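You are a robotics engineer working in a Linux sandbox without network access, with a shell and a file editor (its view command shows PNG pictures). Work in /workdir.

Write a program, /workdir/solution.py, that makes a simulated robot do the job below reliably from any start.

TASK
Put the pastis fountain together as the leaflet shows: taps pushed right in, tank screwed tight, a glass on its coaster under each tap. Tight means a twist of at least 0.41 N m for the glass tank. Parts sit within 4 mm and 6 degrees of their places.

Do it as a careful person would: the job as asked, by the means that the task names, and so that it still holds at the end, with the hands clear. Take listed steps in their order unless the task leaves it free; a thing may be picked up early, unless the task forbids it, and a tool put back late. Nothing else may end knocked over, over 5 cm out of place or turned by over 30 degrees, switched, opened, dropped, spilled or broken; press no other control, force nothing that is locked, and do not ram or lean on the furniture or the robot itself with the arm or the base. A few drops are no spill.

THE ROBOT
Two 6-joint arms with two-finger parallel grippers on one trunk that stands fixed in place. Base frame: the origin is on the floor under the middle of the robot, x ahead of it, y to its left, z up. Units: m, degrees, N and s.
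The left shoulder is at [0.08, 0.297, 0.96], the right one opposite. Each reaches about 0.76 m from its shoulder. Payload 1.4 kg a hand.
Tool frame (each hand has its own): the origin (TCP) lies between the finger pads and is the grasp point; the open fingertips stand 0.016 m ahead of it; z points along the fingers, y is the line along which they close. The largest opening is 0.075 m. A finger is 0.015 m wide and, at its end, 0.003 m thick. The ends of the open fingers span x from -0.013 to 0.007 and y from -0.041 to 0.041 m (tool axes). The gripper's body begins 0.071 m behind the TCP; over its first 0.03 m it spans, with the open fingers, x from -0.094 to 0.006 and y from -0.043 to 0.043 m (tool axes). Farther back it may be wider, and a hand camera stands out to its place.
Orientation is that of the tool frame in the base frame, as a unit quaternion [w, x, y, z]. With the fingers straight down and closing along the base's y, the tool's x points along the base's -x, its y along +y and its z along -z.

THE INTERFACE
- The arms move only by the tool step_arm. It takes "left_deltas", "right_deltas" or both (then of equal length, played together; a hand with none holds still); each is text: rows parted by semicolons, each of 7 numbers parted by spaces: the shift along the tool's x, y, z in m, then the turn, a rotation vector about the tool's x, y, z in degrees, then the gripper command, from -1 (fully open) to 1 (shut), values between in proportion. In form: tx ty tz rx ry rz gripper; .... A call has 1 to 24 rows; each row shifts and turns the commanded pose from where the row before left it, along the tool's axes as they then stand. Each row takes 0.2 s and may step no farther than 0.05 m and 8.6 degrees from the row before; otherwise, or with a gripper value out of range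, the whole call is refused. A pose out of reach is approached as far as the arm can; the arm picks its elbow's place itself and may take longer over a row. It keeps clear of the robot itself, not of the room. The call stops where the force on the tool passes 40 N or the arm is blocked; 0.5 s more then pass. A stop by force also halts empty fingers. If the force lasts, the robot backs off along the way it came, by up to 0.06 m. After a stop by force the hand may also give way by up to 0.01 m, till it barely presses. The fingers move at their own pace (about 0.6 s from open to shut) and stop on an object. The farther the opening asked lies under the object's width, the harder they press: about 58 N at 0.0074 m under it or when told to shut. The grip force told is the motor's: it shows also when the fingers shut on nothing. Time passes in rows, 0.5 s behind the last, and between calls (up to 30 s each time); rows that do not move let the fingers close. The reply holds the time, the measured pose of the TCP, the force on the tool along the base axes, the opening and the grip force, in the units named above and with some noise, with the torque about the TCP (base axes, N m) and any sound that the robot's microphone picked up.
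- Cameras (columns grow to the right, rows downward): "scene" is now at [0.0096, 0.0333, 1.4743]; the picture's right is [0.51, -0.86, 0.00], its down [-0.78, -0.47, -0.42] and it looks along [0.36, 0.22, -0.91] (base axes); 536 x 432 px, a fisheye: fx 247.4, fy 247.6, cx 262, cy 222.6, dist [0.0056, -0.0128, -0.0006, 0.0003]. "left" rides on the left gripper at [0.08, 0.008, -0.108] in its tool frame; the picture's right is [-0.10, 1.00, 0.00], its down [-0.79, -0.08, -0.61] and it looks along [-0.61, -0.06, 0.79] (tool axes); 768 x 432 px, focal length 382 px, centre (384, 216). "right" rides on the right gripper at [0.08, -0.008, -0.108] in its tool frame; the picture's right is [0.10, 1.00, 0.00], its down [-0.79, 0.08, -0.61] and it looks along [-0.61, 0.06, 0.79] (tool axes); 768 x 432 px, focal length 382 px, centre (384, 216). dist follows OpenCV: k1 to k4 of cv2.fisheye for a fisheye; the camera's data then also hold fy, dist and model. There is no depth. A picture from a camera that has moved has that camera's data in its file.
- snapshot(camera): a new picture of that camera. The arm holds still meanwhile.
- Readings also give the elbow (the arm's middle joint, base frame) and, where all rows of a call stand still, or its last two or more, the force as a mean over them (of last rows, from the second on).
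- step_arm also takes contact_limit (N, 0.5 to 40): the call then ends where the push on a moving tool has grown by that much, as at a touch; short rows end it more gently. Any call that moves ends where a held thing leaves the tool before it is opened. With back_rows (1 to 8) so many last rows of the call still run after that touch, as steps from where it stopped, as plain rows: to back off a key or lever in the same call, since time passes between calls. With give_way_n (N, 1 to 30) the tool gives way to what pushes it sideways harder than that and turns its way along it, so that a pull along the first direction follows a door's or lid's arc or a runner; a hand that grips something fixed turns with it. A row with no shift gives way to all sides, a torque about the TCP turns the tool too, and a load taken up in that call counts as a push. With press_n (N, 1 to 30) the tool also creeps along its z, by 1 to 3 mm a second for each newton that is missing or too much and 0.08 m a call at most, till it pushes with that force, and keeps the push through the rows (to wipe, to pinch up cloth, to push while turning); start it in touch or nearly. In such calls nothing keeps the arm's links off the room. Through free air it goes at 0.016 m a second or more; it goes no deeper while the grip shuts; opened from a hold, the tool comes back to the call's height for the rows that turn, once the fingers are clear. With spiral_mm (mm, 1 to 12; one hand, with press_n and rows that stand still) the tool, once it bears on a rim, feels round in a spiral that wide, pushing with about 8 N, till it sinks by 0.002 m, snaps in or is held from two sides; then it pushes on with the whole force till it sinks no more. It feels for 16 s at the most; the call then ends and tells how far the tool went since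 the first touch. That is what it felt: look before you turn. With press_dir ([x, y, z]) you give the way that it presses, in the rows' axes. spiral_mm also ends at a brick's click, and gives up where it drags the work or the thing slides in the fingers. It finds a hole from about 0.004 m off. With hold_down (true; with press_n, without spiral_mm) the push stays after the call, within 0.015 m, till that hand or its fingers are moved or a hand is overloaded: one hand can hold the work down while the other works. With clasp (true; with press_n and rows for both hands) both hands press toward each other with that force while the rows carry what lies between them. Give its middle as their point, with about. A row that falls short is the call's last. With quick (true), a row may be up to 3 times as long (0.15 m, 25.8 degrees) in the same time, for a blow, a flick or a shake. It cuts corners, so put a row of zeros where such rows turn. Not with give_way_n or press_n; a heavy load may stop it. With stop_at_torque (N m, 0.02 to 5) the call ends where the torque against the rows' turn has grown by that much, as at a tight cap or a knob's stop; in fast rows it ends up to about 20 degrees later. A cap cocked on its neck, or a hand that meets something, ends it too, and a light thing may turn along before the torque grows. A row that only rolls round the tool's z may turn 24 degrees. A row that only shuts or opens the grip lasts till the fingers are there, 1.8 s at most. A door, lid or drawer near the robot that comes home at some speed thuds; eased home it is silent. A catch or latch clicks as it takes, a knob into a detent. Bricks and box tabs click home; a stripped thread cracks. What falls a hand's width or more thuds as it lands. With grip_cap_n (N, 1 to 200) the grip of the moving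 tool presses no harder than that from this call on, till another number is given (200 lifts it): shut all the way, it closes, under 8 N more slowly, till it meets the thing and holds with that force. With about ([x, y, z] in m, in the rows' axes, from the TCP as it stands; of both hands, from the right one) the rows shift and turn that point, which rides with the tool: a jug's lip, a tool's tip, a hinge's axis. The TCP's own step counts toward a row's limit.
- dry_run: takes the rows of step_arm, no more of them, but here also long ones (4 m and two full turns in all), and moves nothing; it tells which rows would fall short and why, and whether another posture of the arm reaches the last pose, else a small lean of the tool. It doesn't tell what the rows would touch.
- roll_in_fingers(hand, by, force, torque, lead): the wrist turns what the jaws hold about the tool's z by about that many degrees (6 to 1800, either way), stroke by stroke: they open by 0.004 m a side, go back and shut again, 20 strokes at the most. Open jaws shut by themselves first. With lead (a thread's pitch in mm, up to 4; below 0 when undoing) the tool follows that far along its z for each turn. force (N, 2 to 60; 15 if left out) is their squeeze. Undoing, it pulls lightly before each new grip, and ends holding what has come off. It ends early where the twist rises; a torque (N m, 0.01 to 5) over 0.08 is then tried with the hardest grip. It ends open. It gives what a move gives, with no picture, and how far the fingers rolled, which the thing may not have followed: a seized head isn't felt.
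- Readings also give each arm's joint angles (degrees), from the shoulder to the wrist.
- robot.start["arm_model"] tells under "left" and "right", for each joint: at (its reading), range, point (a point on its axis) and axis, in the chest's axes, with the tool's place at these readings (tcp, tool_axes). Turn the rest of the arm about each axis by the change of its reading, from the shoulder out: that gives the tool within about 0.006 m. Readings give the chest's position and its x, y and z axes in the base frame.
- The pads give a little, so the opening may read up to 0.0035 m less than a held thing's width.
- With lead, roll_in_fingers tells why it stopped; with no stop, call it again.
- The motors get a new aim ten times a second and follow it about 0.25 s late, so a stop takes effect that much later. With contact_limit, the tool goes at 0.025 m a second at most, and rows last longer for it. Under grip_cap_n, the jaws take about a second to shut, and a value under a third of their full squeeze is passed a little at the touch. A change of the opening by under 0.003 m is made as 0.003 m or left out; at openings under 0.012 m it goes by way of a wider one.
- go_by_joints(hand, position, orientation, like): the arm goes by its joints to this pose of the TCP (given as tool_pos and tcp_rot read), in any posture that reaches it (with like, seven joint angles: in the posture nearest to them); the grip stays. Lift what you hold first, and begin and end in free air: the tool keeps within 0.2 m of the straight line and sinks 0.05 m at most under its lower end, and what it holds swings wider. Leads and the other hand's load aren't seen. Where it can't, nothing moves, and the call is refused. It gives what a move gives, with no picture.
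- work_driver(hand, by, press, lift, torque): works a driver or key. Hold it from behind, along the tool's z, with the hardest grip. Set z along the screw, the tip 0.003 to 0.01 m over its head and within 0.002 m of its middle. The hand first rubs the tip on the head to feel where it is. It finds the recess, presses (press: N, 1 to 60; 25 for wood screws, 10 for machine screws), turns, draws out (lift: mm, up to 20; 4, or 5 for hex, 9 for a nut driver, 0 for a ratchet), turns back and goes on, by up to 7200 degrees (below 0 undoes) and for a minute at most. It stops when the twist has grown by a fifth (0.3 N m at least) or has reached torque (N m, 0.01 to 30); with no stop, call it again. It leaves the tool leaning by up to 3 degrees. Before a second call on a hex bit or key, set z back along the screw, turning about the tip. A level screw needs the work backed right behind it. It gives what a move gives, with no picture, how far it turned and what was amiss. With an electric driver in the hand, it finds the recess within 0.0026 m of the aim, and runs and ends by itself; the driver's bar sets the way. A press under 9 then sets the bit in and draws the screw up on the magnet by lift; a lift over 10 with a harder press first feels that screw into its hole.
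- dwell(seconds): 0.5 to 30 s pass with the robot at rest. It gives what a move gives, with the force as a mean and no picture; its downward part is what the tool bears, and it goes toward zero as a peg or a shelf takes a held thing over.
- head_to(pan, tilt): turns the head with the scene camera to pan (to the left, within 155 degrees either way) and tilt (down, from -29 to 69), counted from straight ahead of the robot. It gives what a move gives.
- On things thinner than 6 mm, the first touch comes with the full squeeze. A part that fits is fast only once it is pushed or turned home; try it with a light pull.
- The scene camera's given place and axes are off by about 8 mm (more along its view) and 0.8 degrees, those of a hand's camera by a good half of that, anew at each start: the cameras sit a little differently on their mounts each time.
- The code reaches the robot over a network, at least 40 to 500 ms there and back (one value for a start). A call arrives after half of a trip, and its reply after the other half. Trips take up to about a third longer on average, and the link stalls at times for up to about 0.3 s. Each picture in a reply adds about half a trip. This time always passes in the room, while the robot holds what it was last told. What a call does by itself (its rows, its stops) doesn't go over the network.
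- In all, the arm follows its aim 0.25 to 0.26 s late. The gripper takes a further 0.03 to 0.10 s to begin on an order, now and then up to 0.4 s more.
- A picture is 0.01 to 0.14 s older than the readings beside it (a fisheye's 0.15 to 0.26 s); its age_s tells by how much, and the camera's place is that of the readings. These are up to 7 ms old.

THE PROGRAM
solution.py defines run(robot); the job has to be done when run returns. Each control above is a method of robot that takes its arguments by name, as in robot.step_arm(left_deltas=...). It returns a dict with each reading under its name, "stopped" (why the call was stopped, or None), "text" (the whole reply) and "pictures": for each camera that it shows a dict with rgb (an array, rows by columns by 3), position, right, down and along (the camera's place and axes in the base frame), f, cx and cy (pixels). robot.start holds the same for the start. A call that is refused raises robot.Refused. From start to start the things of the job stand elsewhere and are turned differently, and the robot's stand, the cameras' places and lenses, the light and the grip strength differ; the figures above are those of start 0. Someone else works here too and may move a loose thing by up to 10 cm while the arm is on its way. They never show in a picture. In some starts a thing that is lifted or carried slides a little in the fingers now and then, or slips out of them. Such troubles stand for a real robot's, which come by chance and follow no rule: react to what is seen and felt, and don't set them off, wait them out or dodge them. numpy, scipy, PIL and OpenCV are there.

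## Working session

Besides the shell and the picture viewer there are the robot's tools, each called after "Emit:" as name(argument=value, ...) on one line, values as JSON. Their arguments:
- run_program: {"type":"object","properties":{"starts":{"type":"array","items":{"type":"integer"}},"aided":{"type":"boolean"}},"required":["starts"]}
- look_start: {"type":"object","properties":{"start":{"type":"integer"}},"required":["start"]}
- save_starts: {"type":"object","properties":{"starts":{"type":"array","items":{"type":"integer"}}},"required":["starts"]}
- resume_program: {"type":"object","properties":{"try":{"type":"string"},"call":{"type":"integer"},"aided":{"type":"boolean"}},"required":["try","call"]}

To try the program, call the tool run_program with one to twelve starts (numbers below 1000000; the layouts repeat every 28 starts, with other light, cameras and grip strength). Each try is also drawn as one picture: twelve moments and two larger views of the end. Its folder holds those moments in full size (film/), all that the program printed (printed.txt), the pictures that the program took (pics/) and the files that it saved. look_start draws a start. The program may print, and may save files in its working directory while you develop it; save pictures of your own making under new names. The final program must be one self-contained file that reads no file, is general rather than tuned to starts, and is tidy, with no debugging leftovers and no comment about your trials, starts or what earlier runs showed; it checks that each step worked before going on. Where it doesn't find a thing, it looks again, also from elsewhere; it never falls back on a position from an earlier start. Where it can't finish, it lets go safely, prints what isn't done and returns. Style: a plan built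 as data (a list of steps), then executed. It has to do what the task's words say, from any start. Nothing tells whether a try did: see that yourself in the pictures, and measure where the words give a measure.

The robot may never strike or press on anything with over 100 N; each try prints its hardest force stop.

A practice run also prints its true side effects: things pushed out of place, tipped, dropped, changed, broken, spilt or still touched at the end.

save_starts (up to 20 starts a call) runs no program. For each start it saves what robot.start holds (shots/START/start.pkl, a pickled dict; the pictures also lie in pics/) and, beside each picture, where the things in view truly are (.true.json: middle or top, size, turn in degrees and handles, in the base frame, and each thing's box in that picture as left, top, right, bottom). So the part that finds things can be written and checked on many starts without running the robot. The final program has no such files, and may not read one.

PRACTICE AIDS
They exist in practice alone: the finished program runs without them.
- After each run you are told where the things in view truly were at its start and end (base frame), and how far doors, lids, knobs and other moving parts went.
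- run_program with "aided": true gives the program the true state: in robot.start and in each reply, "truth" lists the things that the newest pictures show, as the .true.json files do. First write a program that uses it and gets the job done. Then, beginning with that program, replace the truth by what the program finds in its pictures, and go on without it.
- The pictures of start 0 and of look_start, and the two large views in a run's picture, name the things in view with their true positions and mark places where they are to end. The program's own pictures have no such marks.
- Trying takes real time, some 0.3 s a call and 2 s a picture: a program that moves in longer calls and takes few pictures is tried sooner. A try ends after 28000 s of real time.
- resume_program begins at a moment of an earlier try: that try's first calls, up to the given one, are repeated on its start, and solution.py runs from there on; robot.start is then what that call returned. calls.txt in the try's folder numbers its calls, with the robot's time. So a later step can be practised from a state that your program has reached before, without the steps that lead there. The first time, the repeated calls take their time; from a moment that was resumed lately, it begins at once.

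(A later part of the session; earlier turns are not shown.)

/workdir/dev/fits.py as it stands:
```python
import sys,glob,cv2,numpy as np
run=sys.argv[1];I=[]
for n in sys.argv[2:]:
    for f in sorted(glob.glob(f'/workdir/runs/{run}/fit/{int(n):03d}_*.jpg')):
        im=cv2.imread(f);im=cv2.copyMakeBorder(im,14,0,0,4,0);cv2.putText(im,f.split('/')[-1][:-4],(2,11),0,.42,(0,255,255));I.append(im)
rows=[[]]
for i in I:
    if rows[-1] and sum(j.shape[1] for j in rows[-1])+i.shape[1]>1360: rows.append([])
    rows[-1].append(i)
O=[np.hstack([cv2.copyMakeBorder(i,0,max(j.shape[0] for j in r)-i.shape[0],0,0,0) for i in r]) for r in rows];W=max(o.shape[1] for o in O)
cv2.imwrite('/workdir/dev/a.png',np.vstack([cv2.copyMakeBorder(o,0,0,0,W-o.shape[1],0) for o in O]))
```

Emit:
run_program(starts=[134,120,131,115], aided=true)

```text
start 134: the program ran to its end; ended at 101 s after 63 calls; force stops 0; side effects: none; picture: runs/027_start134/film.png
truly, at the start (base frame, m): fountain foot middle [0.55, 0.15, 0.811], turned -175.0 degrees; blue coaster middle [0.459, 0.299, 0.749], turned 135.0 degrees; blue coaster middle [0.45, 0.01, 0.749], turned 41.0 degrees; pastis glass middle [0.593, 0.355, 0.779], turned -54.0 degrees; pastis glass middle [0.628, -0.078, 0.779], turned 16.0 degrees; tap block middle [0.484, 0.437, 0.762], turned -90.0 degrees; little tap middle [0.482, -0.118, 0.771], turned -90.0 degrees; little tap middle [0.562, -0.119, 0.771], turned -90.0 degrees; rubber seal middle [0.484, 0.527, 0.754], turned -90.0 degrees; ice sieve middle [0.571, -0.287, 0.759], turned -153.0 degrees; fountain lid middle [0.449, -0.231, 0.763], turned -133.0 degrees; glass tank middle [0.581, 0.501, 0.792], turned 124.0 degrees
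truly, at the end (base frame, m): fountain foot middle [0.55, 0.15, 0.811], turned -175.0 degrees; blue coaster middle [0.459, 0.299, 0.749], turned 135.0 degrees; blue coaster middle [0.45, 0.01, 0.749], turned 41.0 degrees; pastis glass middle [0.593, 0.355, 0.779], turned -54.0 degrees; pastis glass middle [0.628, -0.078, 0.779], turned 16.0 degrees; tap block middle [0.484, 0.437, 0.762], turned -90.0 degrees; little tap middle [0.482, -0.118, 0.771], turned -90.0 degrees; little tap middle [0.562, -0.119, 0.771], turned -90.0 degrees; rubber seal middle [0.484, 0.527, 0.754], turned -90.0 degrees; ice sieve middle [0.571, -0.287, 0.759], turned -153.0 degrees; fountain lid middle [0.449, -0.231, 0.763], turned -133.0 degrees; glass tank middle [0.581, 0.501, 0.792], turned 124.0 degrees
"/workdir/src/p9_job.py", line 44, in survey
    self.room.board, things = find_parts(kinds, views)
                              ~~~~~~~~~~^^^^^^^^^^^^^^
  File "/workdir/src/p6a_search.py", line 165, in find_parts
    raise Trouble("not found: " + ", ".join(missing))
sol.Trouble: not found: glass

done: [] [] calls 63 real 197 cpu 43 mem 298

start 120: the program ran to its end; ended at 973 s after 630 calls; force stops 0; side effects: fountain tank is still touched; picture: runs/027_start120/film.png
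truly, at the start (base frame, m): fountain foot middle [0.539, 0.086, 0.811], turned -89.0 degrees; blue coaster middle [0.426, 0.25, 0.749], turned 27.0 degrees; blue coaster middle [0.434, 0.027, 0.749], turned -12.0 degrees; pastis glass middle [0.578, 0.294, 0.779], turned 41.0 degrees; pastis glass middle [0.595, -0.093, 0.779], turned -15.0 degrees; tap block middle [0.479, 0.368, 0.762], turned -111.0 degrees; little tap middle [0.447, -0.201, 0.771], turned -89.0 degrees; little tap middle [0.527, -0.199, 0.771], turned -89.0 degrees; rubber seal middle [0.43, 0.444, 0.754], turned -89.0 degrees; ice sieve middle [0.544, -0.368, 0.759], turned 108.0 degrees; fountain lid middle [0.449, -0.301, 0.763], turned -89.0 degrees; glass tank middle [0.571, 0.478, 0.792], turned -59.0 degrees; yellow parts board middle [0.554, 0.087, 0.749], turned -89.0 degrees
truly, at the end (base frame, m): fountain foot middle [0.441, -0.026, 0.811], turned -91.0 degrees; blue coaster middle [0.441, 0.045, 0.767], turned -34.0 degrees; blue coaster middle [0.44, -0.099, 0.767], turned 17.0 degrees; pastis glass middle [0.443, 0.044, 0.801], turned -21.0 degrees; pastis glass middle [0.44, -0.099, 0.801], turned 29.0 degrees; tap block middle [0.243, -0.496, 0.848], turned 151.0 degrees; little tap middle [0.205, -0.475, 0.844], turned 152.0 degrees; little tap middle [0.282, -0.517, 0.845], turned -28.0 degrees; rubber seal middle [0.244, -0.496, 0.858], turned 76.0 degrees; ice sieve middle [0.544, -0.369, 0.758], turned 106.0 degrees; fountain lid middle [0.449, -0.301, 0.763], turned -89.0 degrees; glass tank middle [0.241, -0.497, 0.91], turned -54.0 degrees
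                                                          ~^^^^^^^^^^^^^^
  File "/workdir/dev/live.py", line 102, in _
    try: old(s,t)
         ~~~^^^^^
  File "/workdir/src/p9_job.py", line 130, in find
    raise Trouble(f"the {kind.name} cannot be found")
sol.Trouble: the block cannot be found

done: ['seal'] ['foot: the foot is not where it was', 'first coaster: the coaster is not where it was', 'tank: the tank is not in its seat', 'tank: the block is not where it was'] calls 630 real 1932 cpu 165 mem 634

start 131: the program ran to its end; ended at 481 s after 259 calls; force stops 0; side effects: fountain tap0 is still touched; picture: runs/027_start131/film.png
truly, at the start (base frame, m): fountain foot middle [0.524, 0.126, 0.811], turned -172.0 degrees; blue coaster middle [0.404, 0.252, 0.749], turned 147.0 degrees; blue coaster middle [0.423, 0.007, 0.749], turned -72.0 degrees; pastis glass middle [0.586, 0.235, 0.779], turned 177.0 degrees; pastis glass middle [0.543, -0.11, 0.779], turned -89.0 degrees; tap block middle [0.52, 0.482, 0.762], turned -30.0 degrees; little tap middle [0.445, -0.215, 0.771], turned -89.0 degrees; little tap middle [0.525, -0.214, 0.771], turned -89.0 degrees; rubber seal middle [0.431, 0.43, 0.754], turned -89.0 degrees; ice sieve middle [0.544, -0.341, 0.763], turned 104.0 degrees; fountain lid middle [0.413, -0.302, 0.763], turned 175.0 degrees; glass tank middle [0.574, 0.344, 0.792], turned -115.0 degrees
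truly, at the end (base frame, m): fountain foot middle [0.524, 0.126, 0.811], turned -172.0 degrees; blue coaster middle [0.452, 0.116, 0.767], turned 154.0 degrees; blue coaster middle [0.594, 0.136, 0.767], turned -48.0 degrees; pastis glass middle [0.595, 0.136, 0.801], turned -176.0 degrees; pastis glass middle [0.452, 0.116, 0.801], turned -66.0 degrees; tap block middle [0.523, 0.126, 0.884], turned -172.0 degrees; little tap middle [0.245, 0.501, 0.942], turned 36.0 degrees; little tap middle [0.525, -0.214, 0.771], turned -89.0 degrees; rubber seal middle [0.431, 0.43, 0.754], turned -89.0 degrees; ice sieve middle [0.544, -0.341, 0.763], turned 104.0 degrees; fountain lid middle [0.413, -0.302, 0.763], turned 175.0 degrees; glass tank middle [0.574, 0.344, 0.792], turned -115.0 degrees
Traceback (most recent call last):
  File "/workdir/dev/live.py", line 116, in go
    else: job.run()
          ~~~~~~~^^
  File "/workdir/src/p9_job.py", line 415, in run
    raise Trouble("gave up")
sol.Trouble: gave up

done: ['tap block'] ['first coaster: the coaster is not where it was', 'first tap: the tap does not show in the hand', 'first tap: the tap does not show in the hand', 'first tap: the tap does not show in the hand', 'first tap: the tap does not show in the hand'] calls 259 real 802 cpu 101 mem 635

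start 115: the program ran to its end; ended at 640 s after 396 calls; force stops 0; side effects: fountain tap1 is still touched; picture: runs/027_start115/film.png
truly, at the start (base frame, m): fountain foot middle [0.461, 0.017, 0.811], turned -1.0 degrees; blue coaster middle [0.349, 0.241, 0.748], turned -106.0 degrees; blue coaster middle [0.347, -0.138, 0.747], turned 93.0 degrees; pastis glass middle [0.502, 0.207, 0.779], turned -90.0 degrees; pastis glass middle [0.544, -0.107, 0.779], turned -176.0 degrees; tap block middle [0.401, 0.451, 0.762], turned 99.0 degrees; little tap middle [0.402, -0.26, 0.771], turned -90.0 degrees; little tap middle [0.482, -0.26, 0.771], turned -90.0 degrees; rubber seal middle [0.402, 0.385, 0.754], turned -90.0 degrees; ice sieve middle [0.334, -0.24, 0.758], turned 97.0 degrees; fountain lid middle [0.551, -0.279, 0.763], turned 122.0 degrees; glass tank middle [0.526, 0.386, 0.792], turned -80.0 degrees; yellow parts board middle [0.517, 0.025, 0.749], turned -90.0 degrees
truly, at the end (base frame, m): fountain foot middle [0.408, 0.031, 0.811], turned -90.0 degrees; blue coaster middle [0.407, 0.103, 0.767], turned -29.0 degrees; blue coaster middle [0.408, -0.041, 0.767], turned -175.0 degrees; pastis glass middle [0.407, 0.103, 0.801], turned -135.0 degrees; pastis glass middle [0.408, -0.042, 0.801], turned -145.0 degrees; tap block middle [0.408, 0.031, 0.884], turned 89.0 degrees; little tap middle [0.407, -0.012, 0.88], turned -91.0 degrees; little tap middle [0.239, -0.501, 0.947], turned -46.0 degrees; rubber seal middle [0.402, 0.385, 0.754], turned -90.0 degrees; ice sieve middle [0.334, -0.24, 0.758], turned 98.0 degrees; fountain lid middle [0.551, -0.279, 0.763], turned 122.0 degrees; glass tank middle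 [0.526, 0.386, 0.792], turned -80.0 degrees
Traceback (most recent call last):
  File "/workdir/dev/live.py", line 116, in go
    else: job.run()
          ~~~~~~~^^
  File "/workdir/src/p9_job.py", line 415, in run
    raise Trouble("gave up")
sol.Trouble: gave up

done: ['first tap'] ['first tap: the tap does not go into its seat', 'second tap: the tap does not show in the hand', 'second tap: the tap cannot be put in its place as it is held', 'second tap: the tap cannot be put in its place as it is held', 'second tap: the tap cannot be put in its place as it is held'] calls 396 real 1164 cpu 124 mem 601
```

```bash
cd /workdir; pkill -f "seq 1 60"; sed -n 17,24p /tmp/top.txt | cut -c1-100; for r in 120 131 115; do python3 dev/lg.py 027_start$r | grep -v -E "^  |^Trace|^sol" ; python3 dev/lg.py 027_start$r | grep -E "^   [0-9]" | cut -c1-170; done
```

```text
13:16:43
%Cpu(s):  4.9 us,  4.9 sy,  0.0 ni, 90.2 id,  0.0 wa,  0.0 hi,  0.0 si,  0.0 st 
MiB Mem :   3984.7 total,   3229.2 free,    631.5 used,    348.5 buff/cache     
 5494 agent     20   0  446804 124380  53824 S   4.9   3.0   0:01.72 python3.13
    1 root      10 -10   71652  17736   9988 S   0.0   0.4   1:11.79 process_a+
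    2 root      20   0       0      0      0 S   0.0   0.0   0:00.01 kthreadd
    3 root      20   0       0      0      0 S   0.0   0.0   0:00.00 pool_work+
    4 root       0 -20       0      0      0 I   0.0   0.0   0:00.00 kworker/R+

63 foot: coaster R g0 l30 foot L g1 l30
104 foot: foot L g1 l30
126 first coaster: coaster R g0 l30
151 first coaster: coaster R g0 l30 0/2 1/2 -0/1 -0/2
226 second coaster: coaster L g0 l30 -0/1 -1/1
248 first glass: glass R g0 l30 1/1 2/2
278 second glass: glass L g0 l30 1/0 2/0
301 tap block: block L g0 l20 -0/0 -1/1
324 first tap: tap R g0 l20 0/1 0/1
356 second tap: tap R g2 l28 3/2 3/3
384 seal: seal L g0 l20 -0/1 0/1
407 tank: tank L g0 l38 8/2 8/2 twist 67 ..12 15 10 13 14 5 11 53 79 1/4
568 tank: 1/4 tank R g0 l38
During handling of the above exception, another exception occurred:
   63 surveyed seal 3 | lid 3 | coaster 3 | foot 2 | block 3 | coaster 3 | tank 3 | tap 3 | sieve 2 | tap 4 | glass 2 | glass 2
   93 !! stopped in row 8 (left hand): the held thing left the tool; the commanded pose is now the measured one None
   93 TROUBLE Missing('the foot is not where it was') ['perform', 'stand', 'transfer', 'set_down', 'move', 'follow', 'send']
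   97 find foot [0.494 -0.024 0.888]
   99 ?? truth fountain foot [0.474, 0.062, 0.811] -85.0 0
   104 found [0.472 0.061 0.814] tilt 1 {'name': 'fountain foot', 'centre': [0.474, 0.062, 0.811], 'size': [0.236, 0.104, 0.139], 'yaw': -85.0, 'tilt': 0, 'f
   125 foot at [0.438 -0.028] -91
   142 TROUBLE Missing('the coaster is not where it was') ['perform', 'fit', 'fetch', 'take', 'grasp']
   145 find coaster [0.648 -0.238 0.748]
   151 found [0.648 -0.240 0.747] tilt 1 {'name': 'blue coaster', 'centre': [0.647, -0.24, 0.749], 'size': [0.058, 0.058, 0.014], 'yaw': -55.0, 'tilt': 0, 'f
   564 TROUBLE Trouble('the tank is not in its seat') ['perform', 'screw', 'check']
   593 ?? truth little tap [0.441, -0.068, 0.899] -89.0 3
   593 ?? truth little tap [0.439, 0.02, 0.901] 92.0 1
   593 TROUBLE Missing('the block is not where it was') ['perform', 'screw', 'insert', 'look', 'sight', 'refit']
   596 find block [0.438 -0.025 0.889]
   598 ?? truth tap block [0.245, -0.496, 0.85] 151.0 3
   598 ?? truth little tap [0.207, -0.476, 0.845] 152.0 4
   598 ?? truth little tap [0.284, -0.517, 0.847] -27.0 2
   598 ?? truth rubber seal [0.246, -0.497, 0.86] 77.0 3
   630 TROUBLE in find Trouble('the block cannot be found')

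63 foot:
63 first coaster: coaster L g0 l20
82 first coaster: coaster L g0 l20 0/1 -0/0
103 second coaster: coaster L g0 l30 0/0 -0/0
125 first glass: glass L g0 l30 0/0 1/0
152 second glass: glass R g0 l38 0/0 0/0
177 tap block: block L g0 l30 0/0 -0/0
201 first tap: tap L g2 l52
219 first tap:
223 first tap: 17/7
255 first tap:
   63 surveyed lid 3 | foot 3 | seal 3 | sieve 2 | coaster 4 | tank 3 | block 3 | tap 2 | tap 3 | coaster 3 | glass 3 | glass 3
   63 foot at [0.520 0.126] 8
   72 !! stopped in row 7 (left hand): the held thing left the tool; the commanded pose is now the measured one None
   72 TROUBLE Missing('the coaster is not where it was') ['perform', 'fit', 'insert', 'move', 'follow', 'send']
   75 find coaster [0.552 0.031 0.843]
   77 ?? truth blue coaster [0.519, 0.011, 0.749] -58.0 0
   82 found [0.515 0.012 0.751] tilt 1 {'name': 'blue coaster', 'centre': [0.519, 0.011, 0.749], 'size': [0.058, 0.058, 0.014], 'yaw': -58.0, 'tilt': 0, 'fo
   217 TROUBLE Trouble('the tap does not show in the hand') ['perform', 'plug', 'fit', 'insert', 'look', 'refit_load']
   221 TROUBLE Trouble('the tap does not show in the hand') ['perform', 'plug', 'fit', 'insert', 'look', 'refit_load']
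   253 TROUBLE Trouble('the tap does not show in the hand') ['perform', 'plug', 'fit', 'insert', 'look', 'refit_load']
   257 TROUBLE Trouble('the tap does not show in the hand') ['perform', 'plug', 'fit', 'insert', 'look', 'refit_load']

63 foot: foot L g0 l20
85 first coaster: coaster L g0 l10 tilt23 -0/1 -1/1
111 second coaster: coaster L g0 l0 tilt25 0/1 -0/1
138 first glass: glass R g0 l30 0/0 0/1
162 second glass: glass L g0 l30 1/2 1/2 1/1 2/1
200 tap block: block L g0 l20 -0/0 -0/0
222 first tap: tap R g0 l28 18/3 18/4 18/3 18/3 18/4 18/5
329 first tap: 1/1 0/1
350 second tap: tap R g2 l36 1/6
393 second tap:
394 second tap:
395 second tap:
   63 surveyed lid 2 | block 3 | foot 1 | seal 3 | sieve 2 | coaster 2 | glass 3 | coaster 1 | tank 3 | tap 1 | tap 1 | glass 2
   84 foot at [0.407 0.030] -89
   327 TROUBLE Trouble('the tap does not go into its seat') ['perform', 'plug', 'fit', 'insert']
   390 TROUBLE Trouble('the tap does not show in the hand') ['perform', 'plug', 'fit', 'insert', 'look', 'refit_load']
   393 TROUBLE Trouble('the tap cannot be put in its place as it is held') ['perform', 'plug', 'fit', 'turn_for', 'best_turn']
   394 TROUBLE Trouble('the tap cannot be put in its place as it is held') ['perform', 'plug', 'fit', 'turn_for', 'best_turn']
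   395 TROUBLE Trouble('the tap cannot be put in its place as it is held') ['perform', 'plug', 'fit', 'turn_for', 'best_turn']
```

```bash
cd /workdir; python3 dev/lg.py 027_start131 201 257 | cut -c1-260; python3 dev/fits.py 027_start131 204 209 211 217 221
```

```text
201 STEP first tap clock 381 real 641 | take tap left grip 2 lean 52 [0.443 -0.216 0.772] tilt 1
204 tap 0.51 n354 [-1.4 -1.7 2.5] [-0.2 -0.3 -0.5]
208 settle 3 [0.4 1.2 -0.2] [-0.1 -0.1 0.3]
209 shut w 25.2 51N
211 held tap 0.50 n224 [0.1 -2.5 1.0] [-0.2 0 0.2]
213 held tap 0.57 n54 [0.3 0.1 -1.3] [-1.1 5.2 0.1] | block 0.52 n158 [0.2 -0.3 -0.5] [0.1 -0.6 -0.2]
216 settle 2 [0.2 -0.1 0] [-0.1 0 0]
217 held tap 00 n0 [0 0 0] [0 0 0] | TROUBLE Trouble('the tap does not show in the hand') ['perform', 'plug', 'fit', 'insert', 'look', 'refit_load']
219 STEP first tap clock 412 real 680
221 held tap 00 n0 [0 0 0] [0 0 0] | TROUBLE Trouble('the tap does not show in the hand') ['perform', 'plug', 'fit', 'insert', 'look', 'refit_load']
223 STEP first tap clock 424 real 699
225 held tap 0.50 n12 [0.1 0.1 0.1] [0.5 -0.5 -0.1] | block 0.63 n159 [-0.3 -1.2 -0.7] [0 -0.4 0.3]
228 settle 2 [0.3 0.8 0] [0.2 0 0.1]
229 held tap 0.23 n9 [0.2 0 0] [0.1 -0.3 0] | held tap 0.38 n9 [-2.5 -0.4 1.4] [0.4 -4.2 0.4] | block 0.58 n175 [-0.2 -0.1 1.2] [0.2 -0.6 -0.6]
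234 settle 5 [-1.8 -0.1 -0.4] [-0.7 -1.5 -0.7]
235 held tap 0.33 n23 [-0.4 0.3 1.3] [1.0 1.0 -0.2] | held tap 0.38 n27 [1.6 0.4 2.1] [6.1 -2.1 -1.4] | block 0.63 n186 [0.5 1.4 -1.0] [0 -0.4 0.5]
240 settle 5 [-0.1 0.3 0.7] [-0.5 -1.7 -0.3]
241 held tap 0.61 n46 [0.3 0.2 1.4] [0.2 5.1 -0.8] | block 0.58 n182 [0.2 0.5 0.3] [0 -1.1 0.2]
248 held tap 0.37 n30 [0 -0.1 -0.7] [-0.4 -0.6 0.2] | block 0.60 n170 [-1.6 -2.4 0.2] [-0.4 -0.6 -0.2] | out 16.6 aside 6.6 turn 4.4 true [14.2 4.0 2.6] tilt 10/0
252 settle 3 [-0.9 -0.9 0] [0.1 0 -0.1]
253 held tap 00 n0 [0 0 0] [0 0 0] | TROUBLE Trouble('the tap does not show in the hand') ['perform', 'plug', 'fit', 'insert', 'look', 'refit_load']
255 STEP first tap clock 469 real 780
257 held tap 00 n0 [0 0 0] [0 0 0] | TROUBLE Trouble('the tap does not show in the hand') ['perform', 'plug', 'fit', 'insert', 'look', 'refit_load']
Traceback (most recent call last):
  File "/workdir/dev/live.py", line 116, in go
    else: job.run()
          ~~~~~~~^^
  File "/workdir/src/p9_job.py", line 415, in run
    raise Trouble("gave up")
sol.Trouble: gave up
```

View /workdir/dev/a.png

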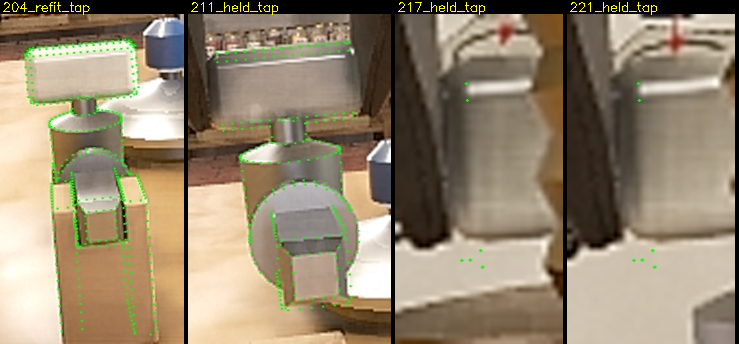

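```bash
cd /workdir && ls && ls src dev runs | head -100 && wc -l src/*.py dev/*.py
```

```text
bak
dev
pics
runs
shots
solution.py
src
start0
dev:
__pycache__
a.png
b.png
cal_cache.py
ck
crop.py
devlog.py
e2.py
env.py
f1.py
fake.py
fits.py
g2.py
g_hand.py
g_parts.py
geo.py
harness.py
j2.py
j3.py
j4.py
j5.py
jl.py
jl2.py
kfit.py
kfit2.py
kin0.py
lg.py
lib0.py
live.py
m0.png
m1.png
mask_left.png
mask_right.png
mm.py
mont.py
plan28.py
plot.py
pv.py
sfm.py
t1.py
t10.py
t11.py
t12.py
t13.py
t14.py
t15.py
t2.py
t3.py
t4.py
t5.py
t6.py
t7.py
t8.py
t9.py
tab.py
tm.py
tmpview.py
vw.py
x1.py

runs:
002_start1
004_start0
005_start23
006_start1
006_start7
007_start0
007_start14
007_start23
008_start0
008_start14
008_start23
009_start23
010_start23
011_start23
012_start23
013_start23
014_start23
015_start23
016_start23
017_start23
018_start13
018_start15
018_start22
018_start25
018_start3
018_start7
019_start1
019_start4
020_start4
021_start4
022_start4
022_start7
023_start4
024_start0
024_start13
025_start13
026_start13
027_start115
   182 src/p1_base.py
   186 src/p2_rig.py
   139 src/p3_shapes.py
   139 src/p4_parts.py
   147 src/p5_sight.py
   141 src/p6_calib.py
   166 src/p6a_search.py
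   105 src/p7_room.py
   252 src/p8_holds.py
   438 src/p9_job.py
     7 dev/cal_cache.py
    13 dev/crop.py
    10 dev/devlog.py
     7 dev/e2.py
    62 dev/env.py
    26 dev/f1.py
    46 dev/fake.py
    11 dev/fits.py
    19 dev/g2.py
    16 dev/g_hand.py
    52 dev/g_parts.py
    37 dev/geo.py
    38 dev/harness.py
    27 dev/j2.py
    20 dev/j3.py
     8 dev/j4.py
    21 dev/j5.py
    18 dev/jl.py
     7 dev/jl2.py
    39 dev/kfit.py
    25 dev/kfit2.py
    21 dev/kin0.py
    23 dev/lg.py
    65 dev/lib0.py
   119 dev/live.py
    14 dev/mm.py
    11 dev/mont.py
    19 dev/plan28.py
    13 dev/plot.py
     5 dev/pv.py
    81 dev/sfm.py
    13 dev/t1.py
     3 dev/t10.py
    13 dev/t11.py
    11 dev/t12.py
    19 dev/t13.py
    16 dev/t14.py
    13 dev/t15.py
    18 dev/t2.py
     8 dev/t3.py
    19 dev/t4.py
    11 dev/t5.py
    13 dev/t6.py
    32 dev/t7.py
     6 dev/t8.py
     8 dev/t9.py
    12 dev/tab.py
    14 dev/tm.py
     5 dev/tmpview.py
    20 dev/vw.py
    66 dev/x1.py
  3095 total
```

```bash
cd /workdir && cat src/p9_job.py
```

```text
# ---------------------------------------------------------------- looking and handling

TIGHT = 0.7  # N m to screw the tank to, well over the 0.41 asked for
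PITCH = 0.0025


class Workman:
    """The skills that the steps are made of."""

    def __init__(self, robot):
        self.rig = Rig(robot)
        self.room = Room(self.rig.arms)

    # moving about

    def other(self, arm):
        return self.rig.arms[OTHER[arm.hand]]

    def move(self, arm, tool):
        ends = np.array([arm.joints, arm.chain.solve(tool)])
        self.rig.follow(arm, self.room.way(arm, ends, arm.width, arm.load and (arm.load.kind, arm.load.hold)))

    def park(self, arm):
        parked = mirrored(arm.hand, *PARKED)
        if arm.load:
            parked = pose(parked[:3, 3], spin([0, 0, yaw_of(parked) - yaw_of(arm.tool)]) @ arm.tool[:3, :3])
        if distance(arm.tool, parked) > 0.03:
            self.move(arm, parked)

    # looking

    def survey(self, kinds, change):
        """Looks over the table with both hands from changed outlooks, calibrates the arms and finds the parts."""
        views = []
        for arm in self.rig.arms.values():
            self.rig.line(self.other(arm), mirrored(OTHER[arm.hand], *PARKED), 0.03)
            for outlook in SURVEY:
                self.rig.line(arm, mirrored(arm.hand, *np.add(outlook, change)), 0.03)
                views.append(self.rig.picture(arm))
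        self.rig.line(arm, mirrored(arm.hand, *PARKED), 0.03)
        calibrate(views, {hand: fit_mount([view for view in views if view.arm.hand == hand]) for hand in HANDS})
        self.room.board, things = find_parts(kinds, views)
        self.room.things = things + [Thing(kind, self.room.board @ place) for kind, place in FITTINGS]

    def screens(self, *things):
        return [solid for other in self.room.things if other not in things and other.kind.mass
                and np.linalg.norm(other.middle - things[0].middle) < 0.2 for solid in other.solids]

    def refit(self, things, view, doubt=0.003, slant=0.7):
        """Corrects the places of things that stand still, as one body, from a picture."""
        first, level = things[0], np.eye(4)
        pivot = pose(first.middle)
        if tilt_of(inverse(self.room.board) @ first.place) < 4:
            level = pivot @ pose(rotation=spin(np.degrees(np.cross(first.place[:3, 2], self.room.board[:3, 2])))) @ inverse(pivot)
        else:
            slant = 3
        fit = refine([solid for thing in things for solid in thing.solids], level, [view],
                     [doubt, doubt, doubt * 0.6, slant, slant, 2], 16, pivot, self.screens(*things))
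        if fit.support < 0.6 * first.clarity:
            raise Missing(first)
        for thing in things:
            thing.place = fit.place @ thing.place

    def refit_load(self, arm, view):
        """Corrects the pose of the thing in a hand from a picture; it may have slid in the fingers."""
        thing = arm.load
        spread = np.array([0.002, 0.0005, 0.002, 1.5, 4, 2] if view.arm is arm else [0.002, 0.002, 0.002, 2, 3, 2])
        close, wide = (refine(thing.shape, thing.place, [view], spread * widen, 14 * widen, arm.tool @ thing.grip.pad,
                              self.screens(thing)) for widen in (1, 3))
        fit = wide if wide.support > close.support + 0.04 else close
        if fit.support < 0.45 * thing.clarity:
            raise Trouble(f"the {thing.kind.name} does not show in the hand")
        thing.place, thing.hold = fit.place, inverse(arm.tool) @ fit.place

    def watch(self, arm, thing, beside=()):
        """Brings a hand's camera to where it shows a thing from the side, clear of some postures of the other arm."""
        tools = np.array([shift(*thing.middle) @ turn_z(SIDE[arm.hand] * -heading) @ shift(-back, 0, 0.035) @ pointing(0, lean)
                          for heading in range(0, 136, 15) for back in (0.11, 0.14, 0.18) for lean in (25, 35, 45, 60, 75)])
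        costs = strain(arm, tools, 0, self.room, beside=beside) + 20 * np.linalg.norm(tools[:, :3, 3] - thing.middle, axis=1)
        view = copy.copy(arm.view)
        for index in np.flatnonzero(np.isfinite(costs)):
            view.camera, view.width = tools[index] @ arm.mount, FULL_OPENING
            points = carry(thing.place, outline(thing.shape, carry(inverse(thing.place), view.eye))[0])
            costs[index] += 6 * (1 - view.sees(points, self.screens(thing)).mean()) + 2 * abs(unit(view.eye - thing.middle)[0])
        if not np.isfinite(costs.min()):
            raise Trouble(f"the {thing.kind.name} cannot be seen from the side")
        self.rig.fingers(arm, FULL_OPENING)
        self.move(arm, tools[np.argmin(costs)])

    def overlook(self, point, heading):
        """A picture of a point from well above it, by a free hand that points roughly along a heading; None if none can."""
        choices = np.array(list(itertools.product(range(-60, 61, 20), (-10, 5, 20, 35), (0.2, 0.26, 0.32))))
        tools = np.array([pose(point) @ pointing(heading + turn, lean) @ shift(0.44 * back + 0.03, 0, -back)
                          for turn, lean, back in choices])
        own = abs(choices[:, 0]) / 20 + 20 * choices[:, 2] + np.where(tools[:, 2, 3] < BOARD_HEIGHT + 0.175, np.inf, 0)
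        arms = [arm for arm in self.rig.arms.values() if arm.load is None]
        costs = np.array([own + strain(arm, tools, 0, self.room) for arm in arms])
        if not np.isfinite(costs).any():
            return None
        arm, tool = arms[costs.min(1).argmin()], tools[costs.min(0).argmin()]
        self.park(self.other(arm))
        self.move(arm, tool)
        return self.rig.picture(arm)

    def find(self, thing):
        """Looks for a thing that was missed: where it was, near there, then all over the board."""
        board, kind = self.room.board, thing.kind
        others = [own for own in self.room.things if own is not thing and own.hold is None]
        was = carry(inverse(board), thing.middle)
        last = was * [1, 1, 0]
        spots = grid((-0.25, 0.22), (-0.55, 0.55), 0.005)
        spots = spots[gap([solid for own in others for solid in own.solids], carry(board, np.insert(spots, 2, 0.005, axis=1))) > 0]
        around = [last + [x, y, 0] for x, y in ((-0.07, 0.07), (0.07, 0.07), (0.07, -0.07), (-0.07, -0.07))]
        everywhere = np.insert(grid((-0.08, 0.09), (-0.42, 0.43), 0.14), 2, 0, axis=1)
        views = []
        for points, reach in (([was] * 3, 0.13), (around, 0.2), (everywhere, 1.0)):
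            taken = [self.overlook(carry(board, point), heading) for point, heading in zip(points, itertools.cycle((-55, 0, 55)))]
            views += filter(None, taken)
            fit = refine(thing.shape, thing.place, nearest_views(views, thing.middle), [0.003] * 3 + [2] * 3, 10,
                         pose(thing.middle), self.screens(thing))
            if fit.support > 0.7 * thing.clarity:
                thing.place, thing.clarity = fit.place, 0.8 * thing.clarity
                return
            near = spots[np.linalg.norm(spots - last[:2], axis=1) < reach]
            for found in pick_out([kind], loose_fits(kind, board, near, views), others):
                thing.place, thing.on_stand = found.place, False
                return
        raise Trouble(f"the {kind.name} cannot be found")

    # handling

    def grasp(self, hold):
        arm, thing, grip = hold.arm, hold.thing, hold.grip
        self.park(self.other(arm))
        self.rig.fingers(arm, grip.opening)
        for turn in range(3):
            short = thing.place @ hold.tool @ shift(z=-STAND_OFF)
            if turn == 0 or distance(arm.tool, short) > 0.006:
                self.move(arm, short)
                self.refit([thing], self.rig.picture(arm))
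        goal = thing.place @ hold.tool
        self.rig.line(arm, goal, 0.015)
        self.rig.settle(arm, goal, goal[:3, 1], tolerance=0.0011)
        if distance(arm.tool, goal) < 0.004:
            self.rig.fingers(arm, 0, grip.force)
        if not -0.005 < arm.width - grip.width < 0.003:
            self.release(arm, grip)
            raise Missing(thing)
        off = inverse(arm.tool) @ goal
        arm.load, thing.grip, thing.on_stand = thing, grip, False
        thing.hold = shift(off[0, 3], 0, off[2, 3]) @ inverse(hold.tool)

    def take(self, hold, way_out):
        self.grasp(hold)
        self.rig.line(hold.arm, displaced(hold.arm.tool, way_out), 0.012)
        self.refit_load(hold.arm, self.rig.picture(hold.arm))

    def release(self, arm, grip):
        if arm.load:
            arm.unload()
        self.rig.fingers(arm, grip.opening)
        self.rig.line(arm, arm.tool @ shift(z=-STAND_OFF), 0.015)

    def lower(self, arm, goal, way_out, force):
        """Moves the tool to a pose against a way out, or until its load is stopped, and presses there."""
        for _ in range(8):
            left = (arm.tool - goal)[:3, 3] @ way_out
            self.rig.line(arm, displaced(goal, way_out * max(left - 0.013, -0.0012)), 0.005, push=0)
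            if not 0.0005 < (arm.tool - goal)[:3, 3] @ way_out < left - 0.001:
                break
        self.shove(arm, way_out, force)

    def shove(self, arm, way_out, force):
        """Presses the thing in a hand against a way out until it yields no more, and eases off."""
        for _ in range(4):
            before = arm.tool
            self.rig.press(arm, -force * way_out, arm.load.place[:3, 3])
            if distance(arm.tool, before) < 0.002:
                break
        self.rig.press(arm)

    def turn_for(self, arm, step, seat):
        return best_turn(self.room, arm, (arm.load.kind, arm.load.hold), arm.load.grip.opening, step, seat)

    def set_down(self, arm, place):
        """Stands the thing in a hand on the board."""
        thing = arm.load
        thing.hold = thing.hold @ inverse(self.turn_for(arm, ON_BOARD, place))
        self.move(arm, shift(z=LIFT) @ place @ inverse(thing.hold))
        self.refit_load(arm, self.rig.picture(arm))
        self.lower(arm, place @ inverse(thing.hold), UP, 1.0)
        self.release(arm, thing.grip)
        self.refit([thing], self.rig.picture(arm), 0.005)

    def transfer(self, thing, place):
        """Moves a thing to a place on the board."""
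        hold = best_hold(self.room, thing, ON_BOARD, place)
        self.take(hold, LIFT * UP)
        self.set_down(hold.arm, place)

    def set_aside(self, arm):
        """Stands the thing in a hand on a free spot of the board nearby."""
        thing = arm.load
        places, costs = spare_places(self.room, thing)
        tools = places[:, None] @ thing.kind.turns @ inverse(thing.hold)
        costs += strain(arm, tools, LIFT * UP, self.room, thing.grip.opening).min(1)
        if not np.isfinite(costs.min()):
            raise Trouble(f"the {thing.kind.name} cannot be put down as it is held")
        self.set_down(arm, places[np.argmin(costs)])

    def tighten(self, arm, step, seat):
        """Turns the part in a hand clockwise on its seat, stroke by stroke, until it resists with the torque wanted."""
        first, grip = arm.tool, arm.load.grip
        axis = pose(carry(first, grip.pad[:3, 3]), seat[:3, :3])
        thread = max((inverse(seat) @ arm.load.place)[2, 3], 0)
        thing, turned, angle, twist = arm.unload(), 0, 0, 0

        def posture(angle):
            sunk = min(turned * PITCH / 360, thread)
            return arm.chain.solve(axis @ shift(z=-sunk) @ turn_z(-angle) @ inverse(axis) @ first)

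        while twist < TIGHT:
            if turned > 360 * (step.thread / PITCH + 2.5):
                raise Trouble(f"the thread of the {thing.kind.name} does not take")
            if angle > step.sweep - 10:
                self.rig.press(arm)
                self.rig.fingers(arm, grip.width + 0.012)
                self.rig.follow(arm, [posture(angle * (1 - share)) for share in eased(14)])
                self.rig.fingers(arm, 0, grip.force)
                angle = 0
            snug = twist > 0.25
            if snug:
                self.rig.fingers(arm, 0)
            way = [posture(angle + more) for more in ((2,) if snug else (4, 8, 12) if turned > 600 else (6, 12, 18))]
            before = arm.joints
            self.rig.follow(arm, way, arm.lead_for(way[-1], -step.force * UP, -twist * snug * UP, axis[:3, 3]))
            twist = -arm.twist(way[-1] - before, axis)
            gained = -spin_of(arm.tool @ inverse(first))[2] - angle
            angle, turned = angle + gained, turned + gained
        self.rig.press(arm)
        thing.place = seat


# ---------------------------------------------------------------- the job

class Job(Workman):
    """Carries out the steps of a plan."""

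    def __init__(self, robot, plan):
        super().__init__(robot)
        self.plan, self.done = plan, []
        self.parts = {}  # the thing that was chosen for each step

    def seat(self, step):
        return self.parts[step.base].place @ step.seat

    def way_out(self, step):
        return self.seat(step)[:3, :3] @ step.out

    def offset(self, step):
        """How far a step's part is out of its seat, aside of it and turned from it."""
        error = inverse(self.seat(step)) @ self.parts[step].place
        out = error[:3, 3] @ step.out
        turned = min(angle_between(error, turn) for turn in step.kind.turns) if step.kind.period else tilt_of(error)
        return out, np.linalg.norm(error[:3, 3] - out * step.out), turned

    def at_seat(self, step):
        out, aside, _ = self.offset(step)
        return -0.006 < out < step.hover and aside < 0.012

    def sight(self, step, view):
        """Corrects the place of all that is assembled from what a picture shows around a step's seat."""
        marks, before = [self.parts[own] for own in step.marks], self.seat(step)
        self.refit(marks, view)
        for own in self.done:
            if self.parts[own] not in marks:
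                self.parts[own].place = displaced(self.parts[own].place, (self.seat(step) - before)[:3, 3])

    def check(self, step, view):
        """Raises unless a picture shows a step's part in its seat."""
        thing = self.parts[step]
        self.sight(step, view)
        self.refit([thing], view, 0.002, 2)
        out, aside, turned = self.offset(step)
        if out > 0.0025 + 0.06 * step.depth or aside > 0.0035 or turned > 5:
            raise Trouble(f"the {step.kind.name} is not in its seat")
        if thing.kind.period:
            thing.place = min(thing.place @ thing.kind.turns, key=lambda own: angle_between(own, self.seat(step)))

    def choose(self, step):
        """The part for a step."""
        if step not in self.parts:
            steps = [own for own in self.plan if own.kind is step.kind and own not in self.parts]
            things = [thing for thing in self.room.all_of(step.kind) if thing not in self.parts.values()]
            self.parts[step] = best_part(self.room, things, steps, self.parts[self.plan[0]].place)
        return self.parts[step]

    def fetch(self, step):
        """Gets a step's part into a hand, and returns that arm."""
        for arm in self.rig.arms.values():
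            if arm.load and arm.load is self.parts.get(step):
                self.park(self.other(arm))
                return arm
        self.free_hands()
        thing = self.choose(step)
        place = None if self.at_seat(step) else stopover(self.room, thing, step, self.seat(step))[1]
        if place is not None:
            self.transfer(thing, place)
        hold = best_hold(self.room, thing, step, self.seat(step))
        self.take(hold, self.way_out(step) * step.hover if self.at_seat(step) else LIFT * UP)
        return hold.arm

    def free_hands(self):
        for arm in self.rig.arms.values():
            if arm.load:
                self.set_aside(arm)

    def insert(self, arm, step, turn, watcher):
        """Puts the thing in a hand on its seat, as a watching hand's camera guides it, and keeps hold of it."""
        thing = arm.load

        def tool_at(out, short=np.zeros(3)):
            return displaced(self.seat(step) @ shift(*step.out * (step.thread + out)) @ turn @ inverse(thing.hold), short)

        def look():
            view = self.rig.picture(watcher)
            self.refit_load(arm, view)
            self.sight(step, view)

        self.move(arm, tool_at(step.depth + 0.02))
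        look()
        for attempt, share in enumerate((1, 1.4, 0.4, 1, 1.8, 0)):
            way_out = self.way_out(step)
            short = -share * step.feel * arm.skid(thing.place[:3, 3], way_out)
            self.rig.line(arm, tool_at(step.depth + 0.0055, short), 0.009)
            for _ in range(3):
                self.rig.settle(arm, tool_at(step.depth + 0.005, short), way_out, thing.hold[:3, 3])
                look()
                if np.linalg.norm(np.cross(way_out, (thing.place - self.seat(step))[:3, 3] - short)) < 0.0012:
                    break
            self.lower(arm, tool_at(0, short), way_out, step.force)
            look()
            out, aside, _ = self.offset(step)
            if out - step.thread < 0.002 + 0.2 * step.depth and aside < step.slack + 0.0004 * attempt:
                return
        self.rig.line(arm, tool_at(step.depth + 0.02), 0.009)
        raise Trouble(f"the {thing.kind.name} does not go into its seat")

    # the actions of the plan

    def stand(self, step):
        """Stands the foot where the hands can do the later steps."""
        self.free_hands()
        self.parts[step] = self.room.all_of(FOOT)[0]
        for thing, place in arrangement(self.room, self.plan[1:]):
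            self.transfer(thing, place)

    def fit(self, step):
        """Takes a part and puts it on its seat."""
        arm = self.fetch(step)
        self.insert(arm, step, self.turn_for(arm, step, self.seat(step)), arm)
        self.release(arm, arm.load.grip)
        self.check(step, self.rig.picture(arm))

    def plug(self, step):
        """Takes a tap and pushes it right in; one that is in its socket already gets another push."""
        if step not in self.parts or self.parts[step].hold is not None or not self.at_seat(step) \
                or self.offset(step)[0] > step.depth / 2:
            return self.fit(step)
        hold = hold_in_place(self.room, self.parts[step], step)
        self.grasp(hold)
        self.shove(hold.arm, self.way_out(step), step.force)
        self.release(hold.arm, hold.grip)
        self.check(step, self.rig.picture(hold.arm))

    def screw(self, step):
        """Takes the tank, sets it on the thread and turns it tight while the other hand's camera watches."""
        arm = self.fetch(step)
        watcher, thing = self.other(arm), arm.load
        turn = self.turn_for(arm, step, self.seat(step))
        sweep = [self.seat(step) @ turn @ turn_z(-share * step.sweep) @ inverse(thing.hold) for share in (0, 0.5, 1)]
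        self.watch(watcher, self.parts[step.base], arm.chain.solve(np.array(sweep)))
        self.insert(arm, step, turn, watcher)
        self.tighten(arm, step, self.seat(step))
        self.release(arm, thing.grip)
        self.check(step, self.rig.picture(watcher))

    # running the plan

    def perform(self, step):
        step.action(self, step)
        self.done.append(step)

    def recover(self, trouble):
        """Gets the hands clear and the things' places right again after a step went wrong."""
        for arm in self.rig.arms.values():
            if arm.load is None:
                self.rig.fingers(arm, max(arm.opening, min(arm.width + 0.012, FULL_OPENING)))
            self.park(arm)
        if isinstance(trouble, Missing):
            self.find(trouble.thing)

    def run(self):
        self.survey([step.kind for step in self.plan], np.zeros(5))
        for step in self.plan:
            for _ in range(4):
                if step not in self.done:
                    try:
                        self.perform(step)
                    except Trouble as trouble:
                        self.recover(trouble)
            if step not in self.done:
                raise Trouble("gave up")
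        for arm in self.rig.arms.values():
            self.park(arm)


def leaflet():
    """The steps of the leaflet, in its order."""
    foot = Step("foot", Job.stand, FOOT)
    coasters = [Step(f"{name} coaster", Job.fit, COASTER, foot, shift(x, 0, 0.018), depth=0.001, slack=0.0015)
                for name, x in (("first", 0.072), ("second", -0.072))]
    glasses = [Step(f"{name} glass", Job.fit, GLASS, coaster, shift(z=0.004), depth=0.01, slack=0.0015, landmark=foot)
               for name, coaster in zip(("first", "second"), coasters)]
    block = Step("tap block", Job.fit, BLOCK, foot, shift(z=0.122), depth=0.017, force=3, feel=0.0022)
    taps = [Step(f"{name} tap", Job.plug, TAP, block, turn_z(yaw) @ shift(0.028, 0, 0.012), depth=0.017, force=8,
                 out=(1, 0, 0), feel=0.0016) for name, yaw in (("first", 0), ("second", 180))]
    seal = Step("seal", Job.fit, SEAL, block, shift(z=0.027), depth=0.013)
    tank = Step("tank", Job.screw, TANK, block, shift(z=0.0314), depth=0.003, slack=0.0015, thread=0.0075, sweep=75)
    sieve = Step("sieve", Job.fit, SIEVE, tank, shift(z=0.071), depth=0.029)
    lid = Step("lid", Job.fit, LID, sieve, shift(z=0.0365), depth=0.0065, landmark=tank)
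    return [foot, *coasters, *glasses, block, *taps, seal, tank, sieve, lid]


def run(robot):
    Job(robot, leaflet()).run()
```

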